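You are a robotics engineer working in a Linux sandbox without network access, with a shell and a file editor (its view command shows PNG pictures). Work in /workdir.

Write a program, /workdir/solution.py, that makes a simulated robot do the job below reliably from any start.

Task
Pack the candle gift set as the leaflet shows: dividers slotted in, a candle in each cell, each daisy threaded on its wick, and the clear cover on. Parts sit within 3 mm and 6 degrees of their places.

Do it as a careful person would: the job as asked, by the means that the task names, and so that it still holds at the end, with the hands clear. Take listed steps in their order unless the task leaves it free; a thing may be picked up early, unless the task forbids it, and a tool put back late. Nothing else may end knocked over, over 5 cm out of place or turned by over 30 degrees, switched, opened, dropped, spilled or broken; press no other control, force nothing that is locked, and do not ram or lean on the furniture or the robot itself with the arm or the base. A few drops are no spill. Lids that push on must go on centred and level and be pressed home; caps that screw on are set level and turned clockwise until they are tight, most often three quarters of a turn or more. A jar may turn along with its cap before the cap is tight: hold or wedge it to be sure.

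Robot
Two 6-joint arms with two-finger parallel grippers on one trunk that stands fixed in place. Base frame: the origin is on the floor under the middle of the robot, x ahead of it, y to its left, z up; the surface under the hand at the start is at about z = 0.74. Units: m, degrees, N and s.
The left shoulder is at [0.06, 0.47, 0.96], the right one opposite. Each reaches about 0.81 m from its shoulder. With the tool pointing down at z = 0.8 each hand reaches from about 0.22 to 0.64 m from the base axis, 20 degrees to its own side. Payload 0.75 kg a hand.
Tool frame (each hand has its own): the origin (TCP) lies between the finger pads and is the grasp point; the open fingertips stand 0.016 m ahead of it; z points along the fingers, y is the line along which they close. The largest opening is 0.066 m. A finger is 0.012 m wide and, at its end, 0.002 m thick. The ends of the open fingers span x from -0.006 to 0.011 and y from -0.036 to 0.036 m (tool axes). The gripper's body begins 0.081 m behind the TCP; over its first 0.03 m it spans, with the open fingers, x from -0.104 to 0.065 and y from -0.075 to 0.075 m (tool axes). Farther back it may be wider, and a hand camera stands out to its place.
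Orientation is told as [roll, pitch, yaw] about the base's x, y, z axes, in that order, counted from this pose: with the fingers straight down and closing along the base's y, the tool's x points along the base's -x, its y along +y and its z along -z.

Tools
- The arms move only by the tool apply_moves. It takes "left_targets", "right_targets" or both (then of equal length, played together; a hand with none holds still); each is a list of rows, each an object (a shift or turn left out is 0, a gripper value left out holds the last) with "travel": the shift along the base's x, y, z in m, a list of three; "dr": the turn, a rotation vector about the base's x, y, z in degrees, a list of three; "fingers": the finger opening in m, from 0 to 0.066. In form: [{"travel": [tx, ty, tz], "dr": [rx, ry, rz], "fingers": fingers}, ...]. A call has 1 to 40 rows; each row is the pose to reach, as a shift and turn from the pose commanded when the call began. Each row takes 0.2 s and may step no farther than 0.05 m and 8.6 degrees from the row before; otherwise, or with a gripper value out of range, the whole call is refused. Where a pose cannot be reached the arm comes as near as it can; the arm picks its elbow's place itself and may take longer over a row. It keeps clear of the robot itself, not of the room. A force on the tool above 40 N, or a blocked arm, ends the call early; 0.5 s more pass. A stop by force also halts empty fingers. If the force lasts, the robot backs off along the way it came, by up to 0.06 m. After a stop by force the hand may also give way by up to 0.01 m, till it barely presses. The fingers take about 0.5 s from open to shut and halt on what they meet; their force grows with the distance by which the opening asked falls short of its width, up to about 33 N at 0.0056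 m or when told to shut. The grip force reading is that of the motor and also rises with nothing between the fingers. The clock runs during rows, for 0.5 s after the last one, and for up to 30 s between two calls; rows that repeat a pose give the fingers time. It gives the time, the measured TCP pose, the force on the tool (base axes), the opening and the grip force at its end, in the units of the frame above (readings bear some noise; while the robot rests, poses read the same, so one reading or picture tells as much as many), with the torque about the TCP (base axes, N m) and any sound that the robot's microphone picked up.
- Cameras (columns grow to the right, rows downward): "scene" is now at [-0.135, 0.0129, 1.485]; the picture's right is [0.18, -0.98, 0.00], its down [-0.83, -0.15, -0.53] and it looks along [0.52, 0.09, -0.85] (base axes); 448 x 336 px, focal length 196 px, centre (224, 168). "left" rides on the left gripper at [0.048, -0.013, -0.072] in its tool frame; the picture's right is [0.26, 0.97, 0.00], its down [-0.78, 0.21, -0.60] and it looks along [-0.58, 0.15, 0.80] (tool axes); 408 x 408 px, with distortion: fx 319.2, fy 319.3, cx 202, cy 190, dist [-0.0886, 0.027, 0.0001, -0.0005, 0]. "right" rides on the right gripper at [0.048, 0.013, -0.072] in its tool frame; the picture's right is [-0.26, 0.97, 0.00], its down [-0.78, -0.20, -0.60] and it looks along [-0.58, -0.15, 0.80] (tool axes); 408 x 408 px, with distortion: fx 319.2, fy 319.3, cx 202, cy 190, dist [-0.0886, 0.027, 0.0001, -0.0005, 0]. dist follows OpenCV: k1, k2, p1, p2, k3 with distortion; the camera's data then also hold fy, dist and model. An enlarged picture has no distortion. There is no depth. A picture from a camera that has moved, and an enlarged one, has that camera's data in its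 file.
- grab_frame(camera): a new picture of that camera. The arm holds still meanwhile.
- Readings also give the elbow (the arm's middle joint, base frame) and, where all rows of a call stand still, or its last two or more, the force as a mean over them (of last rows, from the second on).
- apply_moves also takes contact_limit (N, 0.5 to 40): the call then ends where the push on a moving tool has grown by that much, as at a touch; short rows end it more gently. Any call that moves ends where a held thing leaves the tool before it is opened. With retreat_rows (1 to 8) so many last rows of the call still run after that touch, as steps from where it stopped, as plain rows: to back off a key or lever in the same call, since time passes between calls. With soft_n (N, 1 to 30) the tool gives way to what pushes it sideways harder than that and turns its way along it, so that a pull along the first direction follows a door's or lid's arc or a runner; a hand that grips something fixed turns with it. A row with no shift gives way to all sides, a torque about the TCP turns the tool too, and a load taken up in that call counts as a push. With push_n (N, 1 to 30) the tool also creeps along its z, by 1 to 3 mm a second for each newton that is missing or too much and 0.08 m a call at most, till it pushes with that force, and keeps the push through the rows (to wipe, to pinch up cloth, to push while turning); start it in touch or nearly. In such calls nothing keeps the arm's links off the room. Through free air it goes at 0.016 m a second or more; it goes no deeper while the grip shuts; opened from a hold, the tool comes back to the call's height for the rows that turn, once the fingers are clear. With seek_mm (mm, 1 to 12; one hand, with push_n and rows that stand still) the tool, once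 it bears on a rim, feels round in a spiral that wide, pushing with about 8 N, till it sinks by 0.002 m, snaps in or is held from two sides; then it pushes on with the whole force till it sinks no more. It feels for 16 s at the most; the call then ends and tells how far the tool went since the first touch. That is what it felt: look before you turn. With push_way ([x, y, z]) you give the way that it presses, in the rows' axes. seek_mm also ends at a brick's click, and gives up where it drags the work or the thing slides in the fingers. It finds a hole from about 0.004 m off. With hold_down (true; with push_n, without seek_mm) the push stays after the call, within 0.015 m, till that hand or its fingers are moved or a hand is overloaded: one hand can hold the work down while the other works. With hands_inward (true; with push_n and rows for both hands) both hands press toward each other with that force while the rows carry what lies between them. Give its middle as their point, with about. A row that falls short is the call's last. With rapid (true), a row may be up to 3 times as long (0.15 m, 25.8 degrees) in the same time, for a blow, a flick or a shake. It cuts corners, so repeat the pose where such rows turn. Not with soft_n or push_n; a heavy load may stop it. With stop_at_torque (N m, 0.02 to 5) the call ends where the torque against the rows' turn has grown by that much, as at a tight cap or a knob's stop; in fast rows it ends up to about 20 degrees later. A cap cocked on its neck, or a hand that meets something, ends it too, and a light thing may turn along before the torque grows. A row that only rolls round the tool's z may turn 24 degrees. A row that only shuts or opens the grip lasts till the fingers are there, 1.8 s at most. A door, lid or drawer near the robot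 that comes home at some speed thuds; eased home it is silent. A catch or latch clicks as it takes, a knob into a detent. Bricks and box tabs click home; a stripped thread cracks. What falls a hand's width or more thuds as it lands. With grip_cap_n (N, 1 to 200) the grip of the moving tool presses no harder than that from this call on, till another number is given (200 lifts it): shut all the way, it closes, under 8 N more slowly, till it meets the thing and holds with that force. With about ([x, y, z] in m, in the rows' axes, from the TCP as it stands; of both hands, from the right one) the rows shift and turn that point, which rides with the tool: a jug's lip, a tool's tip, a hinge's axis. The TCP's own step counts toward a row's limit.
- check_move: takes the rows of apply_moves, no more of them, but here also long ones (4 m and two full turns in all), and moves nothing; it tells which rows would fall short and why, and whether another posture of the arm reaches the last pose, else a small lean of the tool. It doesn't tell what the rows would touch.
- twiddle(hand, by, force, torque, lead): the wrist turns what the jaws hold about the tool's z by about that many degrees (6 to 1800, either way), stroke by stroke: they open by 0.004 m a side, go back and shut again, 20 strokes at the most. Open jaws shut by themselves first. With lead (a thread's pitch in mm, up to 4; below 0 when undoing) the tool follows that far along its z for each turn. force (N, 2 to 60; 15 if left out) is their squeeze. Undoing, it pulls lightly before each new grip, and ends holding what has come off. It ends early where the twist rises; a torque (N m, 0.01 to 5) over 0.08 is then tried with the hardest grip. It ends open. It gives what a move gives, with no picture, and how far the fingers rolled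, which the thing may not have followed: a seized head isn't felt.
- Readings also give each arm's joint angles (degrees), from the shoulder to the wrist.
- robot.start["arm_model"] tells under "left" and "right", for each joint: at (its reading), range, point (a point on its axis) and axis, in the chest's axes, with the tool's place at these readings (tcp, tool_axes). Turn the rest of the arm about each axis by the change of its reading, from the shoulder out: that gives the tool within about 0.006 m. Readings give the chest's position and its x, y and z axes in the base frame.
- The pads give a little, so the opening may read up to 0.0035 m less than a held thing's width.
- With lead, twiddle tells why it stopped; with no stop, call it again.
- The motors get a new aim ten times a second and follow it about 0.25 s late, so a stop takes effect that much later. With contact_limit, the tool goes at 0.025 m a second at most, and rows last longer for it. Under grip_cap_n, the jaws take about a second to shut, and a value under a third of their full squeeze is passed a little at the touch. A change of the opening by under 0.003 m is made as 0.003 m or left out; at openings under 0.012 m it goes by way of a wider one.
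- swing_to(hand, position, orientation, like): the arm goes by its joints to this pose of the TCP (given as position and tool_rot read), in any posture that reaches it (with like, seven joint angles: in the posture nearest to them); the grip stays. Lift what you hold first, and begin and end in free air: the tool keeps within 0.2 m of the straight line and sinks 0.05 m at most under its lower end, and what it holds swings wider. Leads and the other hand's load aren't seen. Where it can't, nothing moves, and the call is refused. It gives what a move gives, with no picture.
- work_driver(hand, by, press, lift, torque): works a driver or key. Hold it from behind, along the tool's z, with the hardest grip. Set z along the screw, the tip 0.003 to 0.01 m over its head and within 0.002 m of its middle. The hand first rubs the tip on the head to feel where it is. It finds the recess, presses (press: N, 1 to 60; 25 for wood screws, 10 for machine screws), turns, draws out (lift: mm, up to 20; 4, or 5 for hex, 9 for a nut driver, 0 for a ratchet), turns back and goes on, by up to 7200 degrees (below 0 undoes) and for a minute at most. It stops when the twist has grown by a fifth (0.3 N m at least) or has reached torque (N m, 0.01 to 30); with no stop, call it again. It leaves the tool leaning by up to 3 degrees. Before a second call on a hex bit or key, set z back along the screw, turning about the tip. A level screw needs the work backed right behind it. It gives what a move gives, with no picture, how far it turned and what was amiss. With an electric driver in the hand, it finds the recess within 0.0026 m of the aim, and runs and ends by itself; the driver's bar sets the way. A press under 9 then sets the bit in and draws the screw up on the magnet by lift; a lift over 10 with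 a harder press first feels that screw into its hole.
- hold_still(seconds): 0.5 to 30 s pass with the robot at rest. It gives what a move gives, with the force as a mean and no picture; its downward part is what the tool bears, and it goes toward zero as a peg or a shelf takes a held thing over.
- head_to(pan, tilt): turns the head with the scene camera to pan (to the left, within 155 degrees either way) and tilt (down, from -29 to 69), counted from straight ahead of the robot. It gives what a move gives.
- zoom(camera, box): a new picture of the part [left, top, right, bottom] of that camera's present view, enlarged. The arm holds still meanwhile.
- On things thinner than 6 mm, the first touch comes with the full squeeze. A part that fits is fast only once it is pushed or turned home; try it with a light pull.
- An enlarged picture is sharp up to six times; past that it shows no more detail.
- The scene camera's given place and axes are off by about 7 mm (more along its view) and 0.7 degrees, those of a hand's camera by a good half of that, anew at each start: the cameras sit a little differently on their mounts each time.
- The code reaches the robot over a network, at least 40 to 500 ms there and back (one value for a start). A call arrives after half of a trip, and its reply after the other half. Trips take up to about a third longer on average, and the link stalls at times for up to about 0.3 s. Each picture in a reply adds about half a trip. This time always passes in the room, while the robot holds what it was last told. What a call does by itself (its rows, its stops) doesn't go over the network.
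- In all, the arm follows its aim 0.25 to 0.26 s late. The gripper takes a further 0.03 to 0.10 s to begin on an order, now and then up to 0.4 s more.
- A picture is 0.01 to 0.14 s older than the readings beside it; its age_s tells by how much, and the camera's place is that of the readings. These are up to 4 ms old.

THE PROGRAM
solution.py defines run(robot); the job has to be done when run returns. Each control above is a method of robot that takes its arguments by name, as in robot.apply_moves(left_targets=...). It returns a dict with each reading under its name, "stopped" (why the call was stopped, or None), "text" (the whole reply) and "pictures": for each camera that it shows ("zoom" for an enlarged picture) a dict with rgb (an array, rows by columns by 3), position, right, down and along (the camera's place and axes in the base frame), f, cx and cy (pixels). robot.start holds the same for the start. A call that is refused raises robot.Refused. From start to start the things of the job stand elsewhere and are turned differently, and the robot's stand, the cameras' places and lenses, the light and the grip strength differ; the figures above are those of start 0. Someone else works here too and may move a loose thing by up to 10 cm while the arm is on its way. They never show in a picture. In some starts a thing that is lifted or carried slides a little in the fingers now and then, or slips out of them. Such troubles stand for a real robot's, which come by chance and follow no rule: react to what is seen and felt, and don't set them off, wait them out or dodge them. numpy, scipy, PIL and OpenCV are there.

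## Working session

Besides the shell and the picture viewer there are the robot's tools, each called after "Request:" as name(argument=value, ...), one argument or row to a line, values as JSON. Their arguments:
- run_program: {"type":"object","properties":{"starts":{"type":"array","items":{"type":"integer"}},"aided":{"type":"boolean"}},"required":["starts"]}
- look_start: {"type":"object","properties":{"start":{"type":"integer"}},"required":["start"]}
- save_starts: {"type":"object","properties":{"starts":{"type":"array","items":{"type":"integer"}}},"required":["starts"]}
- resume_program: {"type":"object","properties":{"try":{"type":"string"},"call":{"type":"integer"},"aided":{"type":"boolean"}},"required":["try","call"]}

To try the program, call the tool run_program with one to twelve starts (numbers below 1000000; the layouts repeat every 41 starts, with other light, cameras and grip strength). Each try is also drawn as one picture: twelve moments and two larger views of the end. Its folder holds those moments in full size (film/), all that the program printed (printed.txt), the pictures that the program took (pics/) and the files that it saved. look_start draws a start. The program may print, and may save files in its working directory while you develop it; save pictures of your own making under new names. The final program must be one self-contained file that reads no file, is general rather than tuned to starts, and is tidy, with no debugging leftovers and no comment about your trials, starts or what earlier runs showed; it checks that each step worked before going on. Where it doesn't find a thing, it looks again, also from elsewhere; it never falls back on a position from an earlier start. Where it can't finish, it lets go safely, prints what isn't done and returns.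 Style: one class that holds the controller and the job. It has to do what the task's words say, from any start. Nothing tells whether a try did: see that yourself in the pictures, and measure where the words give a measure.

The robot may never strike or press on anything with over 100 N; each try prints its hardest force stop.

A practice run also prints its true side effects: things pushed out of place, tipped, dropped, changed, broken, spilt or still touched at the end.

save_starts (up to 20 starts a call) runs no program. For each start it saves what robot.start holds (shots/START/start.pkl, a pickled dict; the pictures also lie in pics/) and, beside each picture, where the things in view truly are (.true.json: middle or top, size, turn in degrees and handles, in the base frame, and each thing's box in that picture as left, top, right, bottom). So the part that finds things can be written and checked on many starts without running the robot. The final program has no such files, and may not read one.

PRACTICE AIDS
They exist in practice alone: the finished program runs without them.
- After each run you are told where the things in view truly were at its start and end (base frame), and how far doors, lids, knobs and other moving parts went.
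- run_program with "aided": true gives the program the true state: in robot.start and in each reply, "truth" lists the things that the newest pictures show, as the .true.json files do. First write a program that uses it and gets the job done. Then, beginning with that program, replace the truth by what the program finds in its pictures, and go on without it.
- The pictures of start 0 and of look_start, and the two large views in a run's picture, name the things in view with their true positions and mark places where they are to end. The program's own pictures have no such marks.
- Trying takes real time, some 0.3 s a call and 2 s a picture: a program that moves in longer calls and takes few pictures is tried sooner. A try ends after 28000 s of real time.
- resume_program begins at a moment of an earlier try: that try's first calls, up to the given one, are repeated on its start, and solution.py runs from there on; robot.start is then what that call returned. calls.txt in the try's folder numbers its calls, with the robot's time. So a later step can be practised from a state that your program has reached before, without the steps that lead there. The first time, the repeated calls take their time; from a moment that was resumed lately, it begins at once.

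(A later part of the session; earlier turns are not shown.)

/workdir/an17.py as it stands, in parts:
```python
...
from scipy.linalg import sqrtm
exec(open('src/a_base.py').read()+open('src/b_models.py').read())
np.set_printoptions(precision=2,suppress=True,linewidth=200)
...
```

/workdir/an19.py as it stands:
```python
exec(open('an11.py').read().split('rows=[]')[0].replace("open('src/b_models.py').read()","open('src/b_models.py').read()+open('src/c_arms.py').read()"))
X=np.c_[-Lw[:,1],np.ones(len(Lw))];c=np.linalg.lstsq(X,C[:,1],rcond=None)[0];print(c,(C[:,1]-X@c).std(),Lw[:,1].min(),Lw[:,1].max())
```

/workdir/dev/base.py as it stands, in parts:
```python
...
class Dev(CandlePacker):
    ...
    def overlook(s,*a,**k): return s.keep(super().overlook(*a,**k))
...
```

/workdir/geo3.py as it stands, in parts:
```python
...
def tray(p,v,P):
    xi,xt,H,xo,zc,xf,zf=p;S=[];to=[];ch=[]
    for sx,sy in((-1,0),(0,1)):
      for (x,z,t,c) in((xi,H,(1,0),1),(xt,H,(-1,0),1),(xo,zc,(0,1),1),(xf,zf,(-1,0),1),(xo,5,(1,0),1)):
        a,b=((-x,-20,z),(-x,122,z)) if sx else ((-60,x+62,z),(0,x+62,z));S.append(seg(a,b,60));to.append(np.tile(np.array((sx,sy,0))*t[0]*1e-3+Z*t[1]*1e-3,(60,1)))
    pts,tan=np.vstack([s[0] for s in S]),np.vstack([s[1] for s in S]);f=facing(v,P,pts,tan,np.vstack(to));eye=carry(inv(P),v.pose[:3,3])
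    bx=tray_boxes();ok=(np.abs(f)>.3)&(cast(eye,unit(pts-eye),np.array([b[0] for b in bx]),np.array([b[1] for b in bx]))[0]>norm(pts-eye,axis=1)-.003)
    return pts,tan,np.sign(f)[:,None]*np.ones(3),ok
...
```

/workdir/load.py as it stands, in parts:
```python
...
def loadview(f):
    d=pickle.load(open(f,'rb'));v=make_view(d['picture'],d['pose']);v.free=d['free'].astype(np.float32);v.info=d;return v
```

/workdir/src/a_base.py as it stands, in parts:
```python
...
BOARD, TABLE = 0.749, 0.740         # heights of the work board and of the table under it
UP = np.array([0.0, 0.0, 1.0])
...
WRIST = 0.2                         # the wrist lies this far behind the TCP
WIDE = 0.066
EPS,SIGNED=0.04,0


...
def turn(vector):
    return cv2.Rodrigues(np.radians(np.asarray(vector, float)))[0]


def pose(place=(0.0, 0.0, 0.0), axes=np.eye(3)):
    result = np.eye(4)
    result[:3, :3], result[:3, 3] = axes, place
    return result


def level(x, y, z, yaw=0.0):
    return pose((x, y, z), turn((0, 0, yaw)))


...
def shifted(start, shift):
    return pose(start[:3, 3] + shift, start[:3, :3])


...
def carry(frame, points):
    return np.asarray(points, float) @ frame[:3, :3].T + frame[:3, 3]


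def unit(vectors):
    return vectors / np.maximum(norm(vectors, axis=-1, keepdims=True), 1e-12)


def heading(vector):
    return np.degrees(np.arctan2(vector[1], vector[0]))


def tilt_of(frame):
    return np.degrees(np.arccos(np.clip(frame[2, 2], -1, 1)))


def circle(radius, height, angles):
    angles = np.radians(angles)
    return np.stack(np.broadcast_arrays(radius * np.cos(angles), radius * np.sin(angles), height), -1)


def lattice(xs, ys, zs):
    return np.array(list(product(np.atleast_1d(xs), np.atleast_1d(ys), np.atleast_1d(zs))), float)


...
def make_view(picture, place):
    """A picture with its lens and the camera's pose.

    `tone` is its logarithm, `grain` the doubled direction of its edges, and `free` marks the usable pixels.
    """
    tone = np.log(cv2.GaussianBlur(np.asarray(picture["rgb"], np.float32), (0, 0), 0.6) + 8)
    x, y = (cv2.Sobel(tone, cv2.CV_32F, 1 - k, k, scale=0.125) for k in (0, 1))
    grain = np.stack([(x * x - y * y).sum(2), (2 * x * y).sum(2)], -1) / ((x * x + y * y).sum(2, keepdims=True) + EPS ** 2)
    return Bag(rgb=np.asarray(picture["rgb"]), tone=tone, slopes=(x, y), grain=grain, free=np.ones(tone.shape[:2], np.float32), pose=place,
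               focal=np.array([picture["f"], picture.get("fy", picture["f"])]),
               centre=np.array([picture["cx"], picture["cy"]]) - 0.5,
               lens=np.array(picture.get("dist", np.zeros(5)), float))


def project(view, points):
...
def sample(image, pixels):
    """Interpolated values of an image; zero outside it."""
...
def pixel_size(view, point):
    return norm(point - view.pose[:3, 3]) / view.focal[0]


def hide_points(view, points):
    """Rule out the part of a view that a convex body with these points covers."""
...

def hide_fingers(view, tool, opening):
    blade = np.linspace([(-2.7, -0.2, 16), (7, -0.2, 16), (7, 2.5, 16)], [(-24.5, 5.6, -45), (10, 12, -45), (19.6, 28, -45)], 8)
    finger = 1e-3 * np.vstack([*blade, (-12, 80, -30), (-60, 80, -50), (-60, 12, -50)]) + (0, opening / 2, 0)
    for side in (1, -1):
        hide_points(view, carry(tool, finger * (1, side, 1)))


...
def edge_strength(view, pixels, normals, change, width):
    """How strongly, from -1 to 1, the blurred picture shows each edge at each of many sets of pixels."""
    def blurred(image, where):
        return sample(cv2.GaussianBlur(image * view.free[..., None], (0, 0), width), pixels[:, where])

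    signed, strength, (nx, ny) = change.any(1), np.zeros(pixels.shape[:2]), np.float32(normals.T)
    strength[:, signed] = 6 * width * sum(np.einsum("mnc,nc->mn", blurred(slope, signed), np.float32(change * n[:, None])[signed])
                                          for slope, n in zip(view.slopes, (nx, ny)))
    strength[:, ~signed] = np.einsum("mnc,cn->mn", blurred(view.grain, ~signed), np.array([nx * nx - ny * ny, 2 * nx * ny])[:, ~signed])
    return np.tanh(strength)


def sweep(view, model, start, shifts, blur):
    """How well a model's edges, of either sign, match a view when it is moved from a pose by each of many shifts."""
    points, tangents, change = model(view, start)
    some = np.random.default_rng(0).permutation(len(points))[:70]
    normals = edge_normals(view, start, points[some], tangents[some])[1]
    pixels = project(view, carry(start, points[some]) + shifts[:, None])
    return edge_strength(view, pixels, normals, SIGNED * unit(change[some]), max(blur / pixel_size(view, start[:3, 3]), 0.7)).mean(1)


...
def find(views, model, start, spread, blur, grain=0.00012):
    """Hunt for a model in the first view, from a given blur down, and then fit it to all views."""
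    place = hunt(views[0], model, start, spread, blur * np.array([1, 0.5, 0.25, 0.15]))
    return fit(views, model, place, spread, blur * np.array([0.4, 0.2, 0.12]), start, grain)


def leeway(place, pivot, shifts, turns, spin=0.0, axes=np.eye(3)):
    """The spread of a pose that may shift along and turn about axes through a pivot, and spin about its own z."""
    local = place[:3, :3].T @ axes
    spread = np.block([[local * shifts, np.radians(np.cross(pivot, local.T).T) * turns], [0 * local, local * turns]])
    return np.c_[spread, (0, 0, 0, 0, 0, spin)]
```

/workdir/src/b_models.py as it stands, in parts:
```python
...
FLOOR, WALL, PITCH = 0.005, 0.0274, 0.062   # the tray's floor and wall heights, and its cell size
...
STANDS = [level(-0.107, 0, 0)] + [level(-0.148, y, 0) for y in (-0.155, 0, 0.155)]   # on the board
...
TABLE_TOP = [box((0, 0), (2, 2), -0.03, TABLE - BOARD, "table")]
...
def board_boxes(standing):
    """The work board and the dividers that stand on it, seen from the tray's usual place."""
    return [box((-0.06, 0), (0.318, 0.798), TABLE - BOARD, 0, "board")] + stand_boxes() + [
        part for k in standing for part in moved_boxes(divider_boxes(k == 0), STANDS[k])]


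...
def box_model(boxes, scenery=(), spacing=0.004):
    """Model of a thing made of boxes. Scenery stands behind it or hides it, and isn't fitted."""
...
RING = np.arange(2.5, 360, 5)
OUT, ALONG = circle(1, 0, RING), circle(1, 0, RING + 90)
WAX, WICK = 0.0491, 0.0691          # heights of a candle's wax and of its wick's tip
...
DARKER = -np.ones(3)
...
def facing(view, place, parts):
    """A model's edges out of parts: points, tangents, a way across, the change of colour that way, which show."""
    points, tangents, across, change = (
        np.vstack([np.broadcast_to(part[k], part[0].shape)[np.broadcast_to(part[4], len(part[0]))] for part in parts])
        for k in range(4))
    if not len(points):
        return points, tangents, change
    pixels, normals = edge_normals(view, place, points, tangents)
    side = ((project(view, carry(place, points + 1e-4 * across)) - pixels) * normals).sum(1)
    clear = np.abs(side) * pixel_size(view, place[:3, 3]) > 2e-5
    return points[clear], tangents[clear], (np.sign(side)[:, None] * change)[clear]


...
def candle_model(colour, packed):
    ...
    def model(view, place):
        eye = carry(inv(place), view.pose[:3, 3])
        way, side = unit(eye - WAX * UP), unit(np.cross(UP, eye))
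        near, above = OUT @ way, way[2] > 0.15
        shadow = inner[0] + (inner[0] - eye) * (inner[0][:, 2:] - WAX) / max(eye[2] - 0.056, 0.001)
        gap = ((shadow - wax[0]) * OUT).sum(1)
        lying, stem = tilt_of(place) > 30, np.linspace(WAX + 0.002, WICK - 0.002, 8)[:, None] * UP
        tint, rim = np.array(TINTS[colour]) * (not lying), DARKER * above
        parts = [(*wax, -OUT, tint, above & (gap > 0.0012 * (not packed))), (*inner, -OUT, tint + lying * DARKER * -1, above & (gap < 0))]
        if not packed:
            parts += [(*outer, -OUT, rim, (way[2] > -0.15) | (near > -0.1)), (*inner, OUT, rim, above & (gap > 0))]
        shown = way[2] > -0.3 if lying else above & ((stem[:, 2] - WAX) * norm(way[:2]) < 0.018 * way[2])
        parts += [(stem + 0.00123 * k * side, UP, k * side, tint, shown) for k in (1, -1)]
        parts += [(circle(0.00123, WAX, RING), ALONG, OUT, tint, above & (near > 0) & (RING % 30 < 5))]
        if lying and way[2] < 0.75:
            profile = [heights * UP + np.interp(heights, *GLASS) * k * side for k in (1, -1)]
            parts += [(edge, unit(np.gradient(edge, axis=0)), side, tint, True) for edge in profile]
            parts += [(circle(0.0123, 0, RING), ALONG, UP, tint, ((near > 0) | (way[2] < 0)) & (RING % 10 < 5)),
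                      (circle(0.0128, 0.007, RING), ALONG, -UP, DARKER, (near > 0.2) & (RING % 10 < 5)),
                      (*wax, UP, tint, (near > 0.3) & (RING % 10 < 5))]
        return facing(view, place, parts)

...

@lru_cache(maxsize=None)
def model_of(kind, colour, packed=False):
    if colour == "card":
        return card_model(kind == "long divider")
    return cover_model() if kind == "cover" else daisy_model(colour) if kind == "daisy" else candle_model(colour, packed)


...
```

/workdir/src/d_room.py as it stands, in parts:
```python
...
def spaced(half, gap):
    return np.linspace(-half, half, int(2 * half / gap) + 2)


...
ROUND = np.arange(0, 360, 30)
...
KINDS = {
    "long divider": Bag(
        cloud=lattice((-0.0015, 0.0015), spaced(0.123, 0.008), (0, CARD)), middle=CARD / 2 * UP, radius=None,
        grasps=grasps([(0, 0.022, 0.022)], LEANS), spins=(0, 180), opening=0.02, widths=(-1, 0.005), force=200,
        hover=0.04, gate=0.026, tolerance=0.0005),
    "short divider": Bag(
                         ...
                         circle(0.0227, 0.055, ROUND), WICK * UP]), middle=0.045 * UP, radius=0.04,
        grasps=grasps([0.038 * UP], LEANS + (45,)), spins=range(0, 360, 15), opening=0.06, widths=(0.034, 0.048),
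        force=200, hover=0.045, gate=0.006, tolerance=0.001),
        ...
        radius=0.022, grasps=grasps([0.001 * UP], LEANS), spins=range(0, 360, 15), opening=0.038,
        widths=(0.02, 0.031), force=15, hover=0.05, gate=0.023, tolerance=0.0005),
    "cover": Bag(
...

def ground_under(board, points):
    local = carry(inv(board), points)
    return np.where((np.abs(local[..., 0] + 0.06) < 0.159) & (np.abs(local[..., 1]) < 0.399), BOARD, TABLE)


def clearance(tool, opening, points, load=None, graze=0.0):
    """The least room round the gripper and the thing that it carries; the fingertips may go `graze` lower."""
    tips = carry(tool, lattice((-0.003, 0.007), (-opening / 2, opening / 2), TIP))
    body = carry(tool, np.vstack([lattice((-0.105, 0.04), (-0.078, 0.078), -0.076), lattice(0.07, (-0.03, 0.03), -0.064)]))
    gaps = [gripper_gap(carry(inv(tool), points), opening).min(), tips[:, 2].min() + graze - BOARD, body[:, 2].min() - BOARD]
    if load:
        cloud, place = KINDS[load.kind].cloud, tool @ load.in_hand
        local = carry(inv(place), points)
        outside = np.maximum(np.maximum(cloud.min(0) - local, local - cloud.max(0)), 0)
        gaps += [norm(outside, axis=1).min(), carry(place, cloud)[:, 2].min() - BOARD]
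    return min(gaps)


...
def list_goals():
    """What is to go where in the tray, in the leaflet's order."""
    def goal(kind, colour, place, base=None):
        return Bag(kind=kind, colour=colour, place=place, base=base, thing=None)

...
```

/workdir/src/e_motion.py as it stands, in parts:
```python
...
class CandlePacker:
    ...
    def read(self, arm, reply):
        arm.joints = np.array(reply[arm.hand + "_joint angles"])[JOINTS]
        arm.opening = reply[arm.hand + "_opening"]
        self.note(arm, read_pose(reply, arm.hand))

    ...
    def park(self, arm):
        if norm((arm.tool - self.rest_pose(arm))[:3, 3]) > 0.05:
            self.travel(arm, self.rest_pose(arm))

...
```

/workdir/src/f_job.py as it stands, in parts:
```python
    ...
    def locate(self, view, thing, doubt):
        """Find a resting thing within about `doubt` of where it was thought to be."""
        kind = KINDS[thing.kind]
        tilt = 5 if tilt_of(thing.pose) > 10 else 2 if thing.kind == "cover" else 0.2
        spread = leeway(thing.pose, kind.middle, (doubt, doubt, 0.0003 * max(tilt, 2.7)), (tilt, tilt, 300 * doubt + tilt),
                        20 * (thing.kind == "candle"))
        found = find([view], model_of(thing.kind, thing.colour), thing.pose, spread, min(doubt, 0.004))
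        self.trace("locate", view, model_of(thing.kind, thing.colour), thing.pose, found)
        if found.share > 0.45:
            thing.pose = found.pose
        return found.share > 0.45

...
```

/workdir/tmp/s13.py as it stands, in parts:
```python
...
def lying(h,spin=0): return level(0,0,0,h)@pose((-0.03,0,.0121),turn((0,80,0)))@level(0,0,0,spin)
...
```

View /workdir/tmp/a.png

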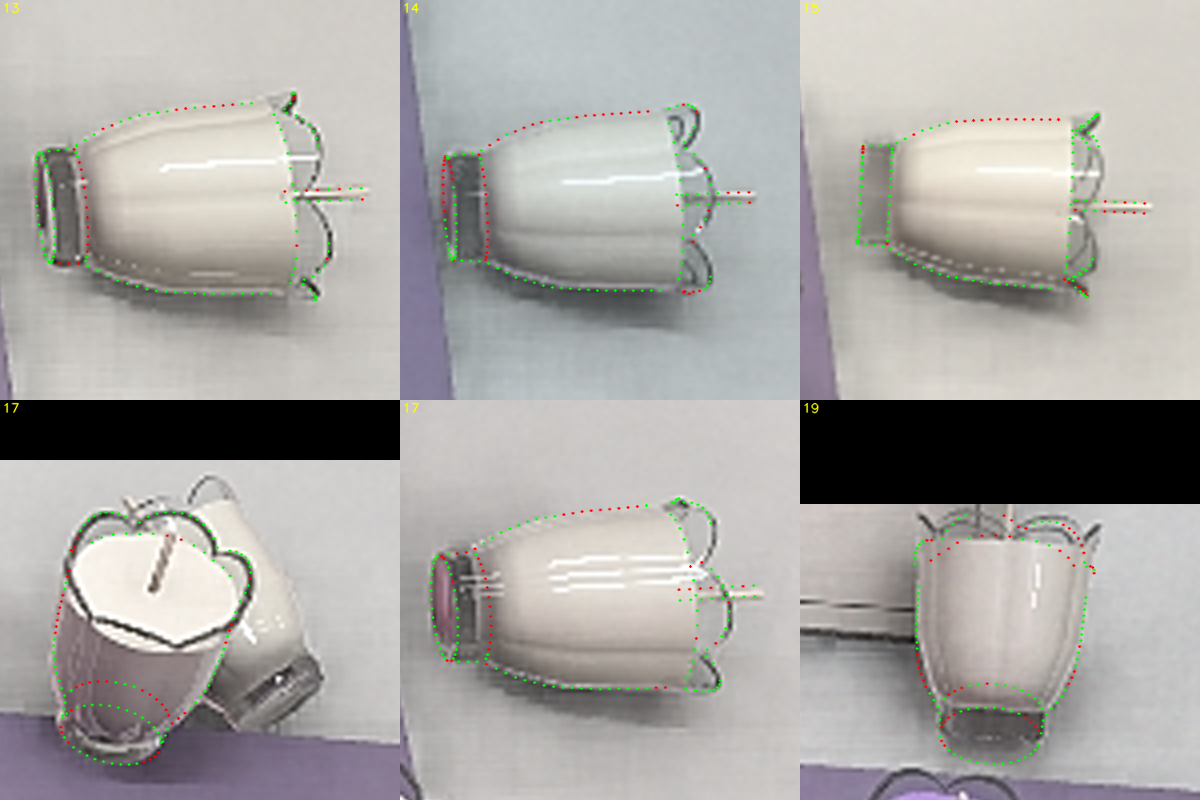

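```bash
cd /workdir && python3 - <<'E'
import json,glob,pickle
for s in range(20):
    T={}
    for f in glob.glob(f'shots/{s}/pics/*.true.json')+glob.glob(f'shots/{s}/*.true.json'):
        d=json.load(open(f));d=d if isinstance(d,list) else d.get('things',d)
        for t in d: T[(t['name'],tuple(t.get('centre',t.get('middle',()))))]=t
    for f in glob.glob(f'runs/025_start{s}/v*.pkl')+glob.glob(f'runs/005_start{s}/*.pkl'):
        d=pickle.load(open(f,'rb'))
        for t in (d.get('truth') or []) if isinstance(d,dict) else []: T[(t['name'],tuple(t['centre']))]=t
    L=[t for t in T.values() if t['name']=='long divider']
    if not L: print(s,'?');continue
    bx,by=L[0]['centre'][0]+.107,L[0]['centre'][1];o=[]
    for t in T.values():
        x,y,z=t['centre'];x-=bx;y-=by
        if 'divider' in t['name'] or 'tray' in t['name']: continue
        if t['tilt']>2 or ('daisy' in t['name'] and z<.752) or ('candle' in t['name'] and z<.782) : o.append('%s(%d,%d,%d)t%d'%(t['name'].split()[-1][:3],x*1e3,y*1e3,z*1e3,t['tilt']))
    print(s,'%.3f %.2f'%(bx,by),len(T),*o)
E
```

```text
0 0.513 0.08 18
1 0.513 0.18 18
2 0.463 0.23 16
3 0.513 0.13 17 can(95,-447,758)t80 can(-85,-454,759)t80
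4 0.513 0.18 19
5 0.513 0.28 17 can(-14,-400,784)t3
6 0.513 0.18 16 dai(-225,147,751)t33 can(125,-429,759)t80
7 0.513 0.13 17 dai(-224,-24,752)t38
8 0.513 0.18 17 can(135,-345,759)t80
9 0.513 0.18 16 can(61,-447,759)t80
10 0.513 0.08 17
11 0.513 0.08 16 can(150,-393,758)t80
12 0.513 0.18 18
13 0.513 0.18 18 can(-99,-445,758)t80
14 0.513 0.18 18 can(-29,-437,758)t80
15 0.513 0.18 16 can(51,-444,758)t80
16 0.513 0.08 16
17 0.513 0.08 18 can(136,-323,758)t80 can(1,-447,758)t80 dai(-226,-40,751)t31
18 0.513 0.18 18
19 0.513 0.08 17 can(138,-285,773)t46
```

```bash
cd /workdir && python3 - <<'E'
p='src/a_base.py';s=open(p).read()
s=s.replace("EPS,SIGNED=0.04,0\n","").replace("EPS ** 2","0.0016")
s=s.replace('''def sweep(view, model, start, shifts, blur):
    """How well a model's edges, of either sign, match a view when it is moved from a pose by each of many shifts."""''','''def sweep(view, model, start, shifts, blur, signed):
    """How well a model matches a view when it is moved from a pose by each of many shifts."""''')
s=s.replace('''    some = np.random.default_rng(0).permutation(len(points))[:70]
''','''    some = np.random.default_rng(0).permutation(len(points))[:70]
    if len(some) < 20:
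        return np.zeros(len(shifts))
''')
s=s.replace('''    return edge_strength(view, pixels, normals, SIGNED * unit(change[some]), max(blur / pixel_size(view, start[:3, 3]), 0.7)).mean(1)''','''    width = max(blur / pixel_size(view, start[:3, 3]), 0.7)
    return edge_strength(view, pixels, normals, signed * unit(change[some]), width).mean(1)''')
s=s.replace('''def hide_fingers(''','''def hide_edges(view, model, place):
    points, tangents, _ = model(view, place)
    ends = project(view, carry(place, points[:, None] + np.array([[-0.007], [0.007]]) * tangents[:, None]))
    cv2.polylines(view.free, np.clip(ends, -9000, 9000).round().astype(np.int32), False, 0, 4)


def hide_fingers(''')
open(p,'w').write(s)

p='src/b_models.py';s=open(p).read()
s=s.replace("    clear = np.abs(side) * pixel_size(view, place[:3, 3]) > 2e-5\n","    clear = (np.abs(side) * pixel_size(view, place[:3, 3]) > 2e-5) | ~change.any(1)\n")
s=s.replace("tint + lying * DARKER * -1,","-DARKER if lying else tint,")
s=s.replace('''@lru_cache(maxsize=None)
def tray_model(slots):''','''def colour_seen(view, kind, place):
    """The colour of a daisy's petals or of a candle's wax."""
    ring = circle(0.009, 0.006 if kind == "daisy" else WAX - 0.003, RING)
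    red, green, blue = np.median(sample(view.tone, project(view, carry(place, ring))), axis=0)
    if kind == "daisy":
        return "teal" if red < green else "orange" if blue < green else "pink"
    return "lilac" if (red + blue) / 2 - green > 0.23 else "ivory"


@lru_cache(maxsize=None)
def tray_model(slots):''')
open(p,'w').write(s)

p='src/d_room.py';s=open(p).read()
a=s.index("def ground_under");b=s.index("def clearance")
s=s[:a]+'''def lying(bearing, tilt=80, spin=0):
    """The pose of a candle that has fallen toward a compass bearing, with its middle over the origin."""
    axes = turn((0, 0, bearing)) @ turn((0, tilt, 0)) @ turn((0, 0, spin))
    return pose(0.0123 * np.sin(np.radians(tilt)) * UP - 0.035 * axes[:, 2] * (1, 1, 0), axes)


# What the table is searched for, in this order: a kind of thing, the colours to try, the poses in which it may
# rest, the step of the search, whether the signs of its edges count, and the share of them that has to agree.
SEARCHES = [
    ("cover", ["ribbon"], [level(0, 0, 0, yaw) for yaw in range(0, 180, 10)], 0.008, True, 0.4),
    ("candle", ["ivory"], [level(0, 0, 0, yaw) for yaw in (0, 30)], 0.0025, False, 0.6),
    ("daisy", ["pink", "orange"], [level(0, 0, 0)], 0.002, True, 0.6),
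    ("candle", ["ivory"], [lying(bearing, 80, 3 * bearing) for bearing in range(0, 360, 10)]
     + [lying(bearing, tilt, 3 * bearing) for bearing in range(-40, 50, 10) for tilt in (45, 62)], 0.0025, False, 0.5),
]


'''+s[b:]
s=s.replace("LEANS + (45,))","LEANS + (45, 60, 75, 90, 110))")
s=s.replace("widths=(-1, 0.005)","widths=(0.0007, 0.005)").replace("hover=0.05, gate=0.023","hover=0.05, gate=0.025")
s=s.replace("base=base, thing=None)","base=base, thing=None, tries=0)")
open(p,'w').write(s)
E
cat > src/f_find.py <<'E'

    # ------------------------------------------------------------------------ finding things

    def ground(self, points):
        """The height of the tray's floor, the board or the table; it slopes where a thing rests on the board's edge."""
        beyond = np.maximum(np.abs(carry(inv(self.board), points)[..., :2] + (0.06, 0)) - (0.159, 0.399), 0)
        within = (np.abs(carry(inv(self.tray), points)[..., :2]) < (PITCH, 2 * PITCH)).all(-1)
        return np.interp(norm(beyond, axis=-1), (0, 0.0125), (BOARD, TABLE)) + FLOOR * within

    def slope(self, point):
        rise = np.subtract(*(self.ground(point + way * np.eye(3)) for way in (0.001, -0.001))) / 0.002
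        return turn(np.degrees(np.arctan(np.cross(rise, UP))))

    def packed(self, thing):
        return any(goal.thing is thing for goal in self.goals)

    def lacking(self, kind, colour=None):
        """How many things of a kind, or of a kind and colour, are not accounted for."""
        wanted, known = ([each for each in group if each.kind == kind and colour in (None, each.colour)]
                         for group in (self.goals, self.things))
        return len(wanted) - len(known)

    def masked(self, view):
        """The view without what the things hide; slotted dividers count as tray, and the cover is clear."""
        view = Bag(**{**vars(view), "free": view.free.copy()})
        for thing in self.things:
            if thing.kind != "cover" and not (thing.colour == "card" and self.packed(thing)):
                hide_points(view, carry(thing.pose, KINDS[thing.kind].cloud))
        return view

    def locate(self, view, thing, doubt, least=0.45, packed=False):
        """Find a resting thing within about `doubt` of where it was thought to be."""
        kind, model = KINDS[thing.kind], model_of(thing.kind, thing.colour, packed)
        middle, tilt = carry(thing.pose, kind.middle), 0.2
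        if thing.kind == "cover":
            tilt = 2.5
        elif not packed and (tilt_of(thing.pose) > 3 or np.ptp(self.ground(middle + circle(0.005, 0, ROUND))) > 0):
            tilt = 1500 * doubt
        spread = leeway(thing.pose, kind.middle, (doubt, doubt, doubt * 0.8 if tilt > 1 else 0.0008),
                        (tilt, tilt, 300 * doubt + tilt), 20 * (thing.kind == "candle"))
        found = find([view], model, thing.pose, spread, min(doubt, 0.004))
        self.trace("locate", view, model, thing.pose, found, thing.kind, thing.colour)
        if found.share < least or found.count < 20:
            return False
        thing.pose = found.pose
        return True

    def locate_held(self, arm, view):
        """Find how the held thing sits in the fingers, even if it has slid in them."""
        thing = arm.held
        start, pivot = arm.tool @ thing.in_hand, carry(inv(thing.in_hand), (0.002, 0, 0.01))
        model, fits = model_of(thing.kind, thing.colour), []
        for doubt in (0.0015, 0.005):
            spread = leeway(start, pivot, (doubt, 0.0003, doubt), (200 * doubt, 1200 * doubt, 200 * doubt),
                            10 * (thing.kind == "candle"), arm.tool[:3, :3])
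            fits.append(find([view], model, start, spread, 0.002))
        found = fits[1] if fits[1].share > fits[0].share + 0.08 else fits[0]
        self.trace("held" + "w" * (found is fits[1]), view, model, start, found, thing.kind, thing.colour)
        if found.share > 0.4:
            thing.pose, thing.in_hand = found.pose, inv(arm.tool) @ found.pose
        return found.share > 0.4

    def tray_edges(self):
        return tray_model(tuple(k for k, goal in enumerate(self.goals[:4]) if goal.thing))

    def locate_tray(self, view, doubt=0.002):
        """Find the tray, and move what is packed along with it."""
        start = level(*self.tray[:2, 3], BOARD, heading(self.tray[:, 0]))
        pivot = np.clip(carry(inv(start), view.pose[:3, 3] + 0.12 * view.pose[:3, 2]), -0.1, 0.1) * (doubt < 0.01)
        spread = leeway(start, pivot, (doubt, doubt, 0.0008), (0.2, 0.2, 300 * doubt))
        view = self.masked(view) if doubt < 0.01 else view
        found = find([view], self.tray_edges(), start, spread, max(doubt / 4, 0.003))
        self.trace("tray", view, self.tray_edges(), start, found)
        if found.share < 0.45 or found.count < 25:
            return False
        for thing in filter(self.packed, self.things):
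            thing.pose = found.pose @ inv(self.tray) @ thing.pose
        self.tray = found.pose
        return True

    def search(self, views, kind, colours, rests, step, signed, least):
        """Add the missing things of a kind that the views show in one of some resting poses."""
        views, middle = [self.masked(view) for view in views], carry(rests[0], KINDS[kind].middle)[2] * UP
        grid = lattice(np.arange(-0.28, 0.2, step), np.arange(-0.62, 0.62, step), 0)
        spots = carry(self.board, grid[(grid[:, 0] < 0.15) | (np.abs(grid[:, 1]) > 0.28)])
        spots[:, 2] = self.ground(spots)
        pixels = [project(view, spots + middle) for view in views]
        owners = np.argmin([np.abs(at / view.free.shape[::-1] - 0.5).max(1) for view, at in zip(views, pixels)], axis=0)
        scores = np.zeros((len(colours), len(rests), len(spots)))
        for k, view in enumerate(views):
            bare = Bag(**{**vars(view), "free": view.free.copy()})
            if tilt_of(rests[0]) > 10:
                hide_edges(bare, box_model(board_boxes(()), TABLE_TOP), self.board)
                hide_edges(bare, self.tray_edges(), self.tray)
            busy = cv2.GaussianBlur(norm(view.grain, axis=2) * bare.free, (0, 0), 0.015 / pixel_size(view, self.board[:3, 3]))
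            own = (owners == k) & (sample(busy, pixels[k]) > 0.04)
            for (c, colour), (r, rest) in product(enumerate(colours), enumerate(rests)) if own.any() else ():
                centre = spots[own].mean(0)
                scores[c, r, own] = sweep(bare, model_of(kind, colour), shifted(rest, centre), spots[own] - centre, step / 2, signed)
        best, misses = scores.max((0, 1)), 0
        while misses < 8 and best.max() > 0.18 and self.lacking(kind):
            k = best.argmax()
            c, r = np.unravel_index(scores[..., k].argmax(), scores.shape[:2])
            view, place = self.masked(views[owners[k]]), shifted(rests[r], spots[k])
            if kind == "daisy":
                place = pose(spots[k], self.slope(spots[k]))
            thing = Bag(kind=kind, colour=colour_seen(view, kind, place) if kind == "daisy" else colours[c], pose=place)
            self.trace("try", kind, best[k].round(2), grid_of(self.board, spots[k]))
            taken = self.locate(view, thing, step, least)
            if taken and kind == "candle":
                thing.colour = colour_seen(view, kind, thing.pose)
            if taken and self.lacking(kind, thing.colour):
                self.things.append(thing)
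            misses += not taken
            best[norm(spots - spots[k], axis=1) < (0.02 if taken else 2 * step)] = 0

    def survey(self):
        """Look over the table from the head, and list anew what isn't packed or held."""
        for arm in self.arms:
            self.park(arm)
        self.things = [thing for thing in self.things if self.packed(thing) or any(arm.held is thing for arm in self.arms)]
        if not self.locate_tray(self.overlook(self.tray[:3, 3], 0.2), 0.003):
            self.locate_tray(self.overlook(self.tray[:3, 3], 0.32), 0.05)
            if not self.locate_tray(self.overlook(self.tray[:3, 3], 0.2), 0.003):
                raise RuntimeError("the tray was not found")
        views = [self.overlook(middle, 0.2) for middle in carry(self.board, lattice((-0.14, 0.04), spaced(0.435, 0.3), 0.02))]
        for goal, stand in zip(self.goals, STANDS):
            thing = Bag(kind=goal.kind, colour="card", pose=self.board @ stand)
            view = min(views, key=lambda view: norm(project(view, thing.pose[:3, 3]) / view.free.shape[::-1] - 0.5))
            if self.lacking(goal.kind) and self.locate(view, thing, 0.002):
                self.things.append(thing)
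        self.search_all(views)

    def search_all(self, views):
        for entry in SEARCHES:
            if self.lacking(entry[0]):
                self.search(views, *entry)
E
cat >> dev/base.py <<'E'
def grid_of(board,p): return (carry(inv(board),p)*1e3).round()
E
git init -q 2>/dev/null; mv src/f_job.py tmp/f_job_old.py
cat > tmp/s17.py <<'E'
exec(open('/workdir/load.py').read())
def grid_of(board,p): return (carry(inv(board),p)*1e3).round()
def truth_of(fs):
    T={}
    for f in fs:
        for t in pickle.load(open(f,'rb'))['truth'] or []: T[(t['name'],tuple(t['centre']))]=t
    return list(T.values())
class Off(CandlePacker):
    def __init__(s,board): s.board=s.tray=board;s.goals=list_goals();s.things=[];s.log=[]
    def trace(s,what,*a):
        if what=='try': s.log.append('%s%.2f'%(a[0][:2],a[1]))
        if what=='locate' and s.log: s.log[-1]+='/%.2f'%a[3].share
for run in sorted(glob.glob('runs/025_start*')):
    fs=sorted(glob.glob(run+'/v00[2-5]_scene.pkl'));T=truth_of(fs);vs=[loadview(f) for f in fs];board=vs[0].info['board']
    ld=[t for t in T if t['name']=='long divider'][0];off=carry(board,(-.107,0,0))-ld['centre'];off[2]=0
    s=Off(board);t0=time.time()
    s.things=[Bag(kind=g.kind,colour='card',pose=board@st) for g,st in zip(s.goals,STANDS)]
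    s.search_all(vs);o=[]
    for th in s.things[4:]:
        p=carry(th.pose,{'candle':.0345,'daisy':.004,'cover':.05}[th.kind]*UP);t=min(T,key=lambda t:norm(t['centre']+off-p));d=norm(t['centre']+off-p)
        o.append(th.colour[:2]+('L%d'%tilt_of(th.pose) if tilt_of(th.pose)>3 else '')+(':%.0f'%(d*1e3) if d<.03 and th.colour in t['name'] else ':?'))
    print(run[-2:],'%.1fs'%(time.time()-t0),'lack',s.lacking('candle'),s.lacking('daisy'),*o);print('     ',*s.log)
E
python3 tmp/s17.py
```

```text
t0 6.0s lack 0 0 riL4:? iv:1 li:1 iv:1 iv:1 iv:1 li:1 iv:1 iv:1 piL3:0 te:0 pi:1 te:1 or:1 or:1
      co0.50/0.85 ca0.49/0.92 ca0.48/0.96 ca0.44/0.93 ca0.42/0.86 ca0.40/0.96 ca0.40/0.92 ca0.39/0.91 ca0.39/0.94 da0.94/1.00 da0.91/0.88 da0.88/0.89 da0.80/0.84 da0.63/0.74 da0.40/0.77
13 24.5s lack 0 0 riL3:? iv:1 iv:1 iv:1 li:0 iv:1 li:1 iv:1 pi:0 pi:1 te:0 te:1 or:0 or:1 ivL80:1
      co0.61/0.80 ca0.55/0.96 ca0.50/0.95 ca0.49/0.97 ca0.49/0.94 ca0.48/0.92 ca0.44/0.92 ca0.41/0.93 ca0.24/0.19 ca0.24/0.33 ca0.23/0.27 ca0.22/0.26 ca0.22/0.12 ca0.22/0.26 ca0.21/0.32 ca0.20/0.27 da0.92/0.86 da0.91/0.93 da0.88/0.82 da0.81/0.76 da0.66/0.79 da0.65/0.76 ca0.24/0.30 ca0.24/0.27 ca0.23/0.32 ca0.23/0.70
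14 26.1s lack 0 1 ri:? iv:1 iv:1 li:1 iv:1 li:1 iv:1 iv:1 piL3:1 te:1 te:0 or:0 or:1 ivL77:1
      co0.57/0.81 ca0.50/0.96 ca0.49/0.95 ca0.47/0.91 ca0.42/0.93 ca0.40/0.89 ca0.34/0.82 ca0.32/0.88 ca0.30/0.32 ca0.25/0.38 ca0.23/0.31 ca0.23/0.25 ca0.22/0.23 ca0.22/0.28 ca0.21/0.20 ca0.21/0.21 da0.89/0.98 da0.83/0.78 da0.81/0.89 da0.69/0.76 da0.66/0.75 da0.28/0.35 da0.28/0.29 da0.28/0.38 da0.28/0.39 da0.27/0.27 da0.27/0.34 da0.27/0.27 da0.27/0.34 ca0.27/0.33 ca0.26/0.28 ca0.24/0.64
15 22.3s lack 0 0 riL3:? iv:1 iv:1 li:1 iv:? iv:1 li:1 iv:1 pi:0 te:0 pi:0 te:1 or:1 or:? ivL79:1
      co0.75/0.85 ca0.51/0.91 ca0.51/0.92 ca0.50/0.93 ca0.47/0.97 ca0.43/0.90 ca0.42/0.93 ca0.29/0.81 ca0.26/0.30 ca0.26/0.20 ca0.26/0.23 ca0.25/0.29 ca0.25/0.30 ca0.25/0.37 ca0.24/0.31 ca0.23/0.29 da0.85/0.87 da0.84/0.99 da0.84/0.85 da0.80/0.87 da0.64/0.96 da0.59/0.84 ca0.26/0.26 ca0.25/0.74
16 7.5s lack 0 1 ri:? iv:1 iv:1 li:1 iv:0 iv:1 li:0 iv:1 iv:? pi:1 te:0 te:0 or:? or:1
      co0.67/0.86 ca0.50/0.95 ca0.48/0.88 ca0.44/0.94 ca0.42/0.94 ca0.42/0.95 ca0.40/0.93 ca0.38/0.90 ca0.37/0.95 da0.90/0.86 da0.88/0.90 da0.86/0.87 da0.73/0.00 da0.64/0.68 da0.63/0.79 da0.35/0.32 da0.34/0.43 da0.34/0.34 da0.32/0.26 da0.32/0.29 da0.30/0.32 da0.29/0.31
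17 25.4s lack 0 1 ri:? iv:1 li:0 li:1 iv:1 iv:1 iv:1 pi:0 pi:1 te:1 or:0 or:0 ivL80:15 ivL62:?
      co0.62/0.82 ca0.50/0.96 ca0.49/0.91 ca0.46/0.94 ca0.45/0.88 ca0.45/0.91 ca0.42/0.97 ca0.29/0.35 ca0.25/0.32 ca0.25/0.45 ca0.23/0.39 ca0.22/0.24 ca0.22/0.35 ca0.22/0.40 ca0.21/0.33 da0.87/0.83 da0.87/0.83 da0.86/0.90 da0.75/0.79 da0.68/0.76 da0.32/0.36 da0.31/0.38 da0.30/0.34 da0.30/0.39 da0.30/0.31 da0.29/0.38 da0.29/0.58 da0.28/0.29 ca0.24/0.23 ca0.23/0.26 ca0.22/0.53 ca0.22/0.62
18 5.1s lack 0 0 riL3:? iv:0 iv:1 iv:1 iv:1 li:1 li:1 iv:0 iv:0 te:0 te:0 pi:0 pi:1 or:0 or:1
      co0.65/0.77 ca0.53/0.97 ca0.51/0.96 ca0.49/0.94 ca0.47/0.90 ca0.46/0.76 ca0.44/0.76 ca0.44/0.90 ca0.35/0.87 da0.92/0.83 da0.91/0.95 da0.91/0.95 da0.87/0.91 da0.71/0.79 da0.63/0.76
19 21.4s lack 0 0 ri:? li:1 iv:1 iv:1 li:1 iv:1 iv:1 iv:1 pi:1 pi:0 te:1 te:0 or:? or:1 ivL76:17
      co0.66/0.81 ca0.49/0.92 ca0.44/0.97 ca0.42/0.97 ca0.40/0.84 ca0.38/0.94 ca0.37/0.96 ca0.34/0.92 ca0.26/0.28 ca0.25/0.27 ca0.23/0.15 ca0.22/0.29 ca0.22/0.40 ca0.22/0.38 ca0.22/0.39 ca0.22/0.00 da0.95/0.81 da0.91/0.90 da0.86/0.92 da0.71/0.99 da0.70/0.78 da0.67/0.76 ca0.27/0.63
```

```bash
cd /workdir && python3 - <<'E'
p='src/f_find.py';s=open(p).read()
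s=s.replace('''    def locate(self, view, thing, doubt, least=0.45, packed=False):
        """Find a resting thing within about `doubt` of where it was thought to be."""''','''    def locate(self, view, thing, doubt, least=0.45, shown=0.2, packed=False):
        """Find a resting thing within about `doubt` of where it was thought to be.

        A share `least` of its edges that nothing hides has to agree, and a share `shown` of all.
        """''')
s=s.replace("if found.share < least or found.count < 20:","if found.share < least or found.count <= shown * len(model(view, found.pose)[0]):")
s=s.replace("taken = self.locate(view, thing, step, least)","taken = self.locate(view, thing, step, least, 0.75 * least)")
s=s.replace("> 0.04)","> 0.1)").replace("misses < 8","misses < 12")
s=s.replace('''            self.trace("try", kind, best[k].round(2), grid_of(self.board, spots[k]))''','''            self.trace("try", kind, best[k].round(2), grid_of(self.board, spots[k]), tilt_of(place))''')
s=s.replace('''            for (c, colour), (r, rest) in''','''            self.trace("busy", spots[own], sample(busy, pixels[k])[own])
            for (c, colour), (r, rest) in''')
open(p,'w').write(s)
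s=open('tmp/s17.py').read()
s=s.replace("s.log.append('%s%.2f'%(a[0][:2],a[1]))","s.log.append('%s%.2f'%(a[0][:2],a[1])+('(%d,%d)'%tuple(a[2][:2]) if a[3]>40 else ''))\n        if what=='busy': s.b=getattr(s,'b',[])+[a]")
s=s.replace("print('     ',*s.log)","print('     ',*[l for l in s.log if '(' in l],'| n',[len(b[0]) for b in s.b[-4:]],[[b[1][norm(b[0][:,:2]-(t['centre']+off)[:2],axis=1)<.003].min().round(2) for b in s.b[-4:] if (norm(b[0][:,:2]-(t['centre']+off)[:2],axis=1)<.003).any()] for t in T if t['tilt']>40])")
s=s.replace("sorted(glob.glob('runs/025_start*'))","[f'runs/025_start{k}' for k in (13,14,15,17,19)]")
open('tmp/s17.py','w').write(s)
E
python3 tmp/s17.py
```

```text
13 15.4s lack 0 0 riL3:? iv:1 iv:1 iv:1 li:0 iv:1 li:1 iv:1 pi:0 pi:1 te:0 te:1 or:0 or:1 ivL80:1
      ca0.25(-95,-440)/0.30 ca0.25(-87,-443)/0.27 ca0.22(90,472)/0.21 ca0.22(148,-118)/0.44 ca0.21(-87,-450)/0.30 ca0.21(-80,-445)/0.32 ca0.21(-100,-450)/0.70 | n [3519, 9491, 7328, 10511] [[np.float32(0.42)]]
14 15.8s lack 0 0 ri:? iv:1 iv:1 li:1 iv:1 li:1 iv:1 iv:1 piL3:1 te:1 te:0 or:0 or:1 pi:? ivL77:1
      da0.28(62,-62)/0.29 da0.27(62,64)/0.34 ca0.27(-27,-430)/0.33 ca0.26(-22,-433)/0.28 ca0.26(8,432)/0.22 ca0.25(-17,-440)/0.35 ca0.25(-12,-435)/0.23 ca0.24(-30,-438)/0.64 | n [3818, 9114, 7724, 11124] [[np.float32(0.47)]]
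15 12.6s lack 0 0 riL3:? li:1 iv:1 iv:1 li:1 iv:? iv:1 iv:1 pi:0 te:0 pi:0 te:1 or:1 or:? ivL79:1
      ca0.28(-15,-205)/0.30 ca0.26(70,-448)/0.26 ca0.25(50,-445)/0.74 | n [4491, 8009, 6463, 10367] [[np.float32(0.47)]]
17 16.0s lack 0 1 ri:? iv:1 li:0 li:1 iv:1 iv:1 iv:1 pi:0 pi:1 te:1 or:0 or:0 ivL62:? ivL79:2
      da0.31(62,-62)/0.38 da0.27(62,70)/0.33 ca0.25(18,-448)/0.23 ca0.23(8,-445)/0.33 ca0.22(3,-443)/0.22 ca0.21(148,-103)/0.46 ca0.21(13,-445)/0.27 ca0.21(140,-145)/0.37 ca0.21(138,-105)/0.41 ca0.21(148,10)/0.62 ca0.21(3,-453)/0.74 | n [3938, 9759, 7804, 9697] [[np.float32(0.11)], [np.float32(0.46)]]
19 14.7s lack 0 0 ri:? li:1 iv:1 iv:1 li:1 iv:2 iv:1 iv:1 pi:1 pi:0 te:1 te:0 or:? or:1 ivL76:17
      ca0.28(145,-288)/0.63 | n [3565, 10243, 7842, 10919] [[np.float32(0.5)]]
```

```bash
cd /workdir && python3 - <<'E'
p='src/b_models.py';s=open(p).read()
s=s.replace('''            parts += [(edge, unit(np.gradient(edge, axis=0)), side, tint, True) for edge in profile]
            parts += [(circle(0.0123, 0, RING), ALONG, UP, tint, ((near > 0) | (way[2] < 0)) & (RING % 10 < 5)),
''','''            parts += [(edge, unit(np.gradient(edge, axis=0)), -k * side, DARKER * (heights < 0.006), True) for edge, k in zip(profile, (1, -1))]
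            parts += [(circle(0.0123, 0, RING), ALONG, UP, DARKER, (near * way[2] > 0) & (RING % 10 < 5)),
''')
open(p,'w').write(s)
p='src/a_base.py';s=open(p).read()
s=s.replace('''strength[:, ~signed] = np.einsum(''','''strength[:, ~signed] = GAIN * np.einsum(''').replace("WIDE = 0.066\n","WIDE = 0.066\nGAIN=1\n")
open(p,'w').write(s)
E
cat > tmp/s18.py <<'E'
exec(open('/workdir/tmp/s17.py').read().split('for run in')[0])
m=model_of('candle','ivory');cases=[]
for run,k in ((13,0),(14,0),(15,0),(17,1),(19,0)):
    fs=sorted(glob.glob(f'runs/025_start{run}/v00[2-5]_scene.pkl'));T=truth_of(fs);v=loadview(fs[0]);board=v.info['board']
    ld=[t for t in T if t['name']=='long divider'][0];off=carry(board,(-.107,0,0))-ld['centre'];off[2]=0
    t=[t for t in T if t['tilt']>35 and 'candle' in t['name']][k];hide_edges(v,box_model(board_boxes(()), TABLE_TOP),board)
    cases.append((v,t['centre']+off,{13:-87,14:-88,15:-98,17:-87,19:-5}[run]))
for GAIN,signed,blur in product((1,2.5),(0,1),(.0012,.002)):
    o=[]
    for v,c,h in cases:
        g=lattice(c[0]+np.arange(-.0213,.021,.0025),c[1]+np.arange(-.0213,.021,.0025),TABLE);mid=g.mean(0);rests=SEARCHES[3][2]
        S=np.array([sweep(v,m,shifted(r,mid),g-mid,blur,signed) for r in rests])
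        good=np.array([abs((heading(r[:3,2])-h+180)%360-180)<16 for r in rests])
        j=S[good].max(1).argmax()
        o.append('%.2f:%.2f(t%d)'%(S[good].max(),S[~good].max(),tilt_of(np.array(rests)[good][j])))
    print(GAIN,signed,blur,*o)
E
python3 tmp/s18.py
```

```text
1 0 0.0012 0.20:0.24(t80) 0.28:0.25(t80) 0.25:0.29(t80) 0.23:0.26(t80) 0.28:0.22(t62)
1 0 0.002 0.18:0.22(t80) 0.24:0.23(t80) 0.20:0.26(t80) 0.20:0.23(t80) 0.23:0.20(t62)
1 1 0.0012 0.27:0.24(t80) 0.33:0.25(t80) 0.29:0.26(t80) 0.30:0.26(t80) 0.35:0.30(t62)
1 1 0.002 0.29:0.27(t80) 0.34:0.29(t80) 0.26:0.29(t80) 0.31:0.28(t80) 0.36:0.33(t62)
2.5 0 0.0012 0.37:0.46(t80) 0.49:0.44(t80) 0.44:0.52(t80) 0.42:0.46(t80) 0.50:0.41(t62)
2.5 0 0.002 0.36:0.43(t80) 0.45:0.42(t80) 0.38:0.50(t80) 0.37:0.42(t80) 0.43:0.38(t80)
2.5 1 0.0012 0.41:0.35(t80) 0.46:0.35(t80) 0.43:0.36(t80) 0.41:0.38(t80) 0.48:0.41(t62)
2.5 1 0.002 0.43:0.36(t80) 0.48:0.36(t80) 0.41:0.39(t80) 0.41:0.38(t80) 0.48:0.45(t62)
```

```bash
cd /workdir && python3 - <<'E'
p='src/a_base.py';s=open(p).read()
s=s.replace("GAIN=1\n","").replace("GAIN * np","2.5 * np").replace("+ 0.0016)","+ EPS**2)").replace("WIDE = 0.066\n","WIDE = 0.066\nEPS=.04\n")
open(p,'w').write(s)
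s=open('tmp/s18.py').read()
s=s.replace("for GAIN,signed,blur in product((1,2.5),(0,1),(.0012,.002)):","for EPS,signed,blur in product((.015,.025,.04),(1,),(.001,.0015)):").replace("print(GAIN,","print(EPS,")
s=s.replace("    for v,c,h in cases:\n","    for v,c,h in cases:\n        v.grain=make_view(v.info['picture'],v.pose).grain\n")
open('tmp/s18.py','w').write(s)
E
python3 tmp/s18.py
```

```text
0.015 1 0.001 0.42:0.37(t80) 0.50:0.43(t80) 0.45:0.38(t80) 0.42:0.41(t80) 0.49:0.48(t62)
0.015 1 0.0015 0.45:0.39(t80) 0.52:0.44(t80) 0.45:0.40(t80) 0.43:0.43(t80) 0.49:0.51(t62)
0.025 1 0.001 0.41:0.35(t80) 0.48:0.38(t80) 0.44:0.36(t80) 0.41:0.40(t80) 0.49:0.44(t62)
0.025 1 0.0015 0.43:0.36(t80) 0.50:0.40(t80) 0.44:0.39(t80) 0.42:0.40(t80) 0.49:0.47(t62)
0.04 1 0.001 0.39:0.34(t80) 0.45:0.34(t80) 0.43:0.35(t80) 0.40:0.38(t80) 0.47:0.41(t62)
0.04 1 0.0015 0.42:0.35(t80) 0.47:0.36(t80) 0.43:0.37(t80) 0.41:0.38(t80) 0.48:0.43(t62)
```

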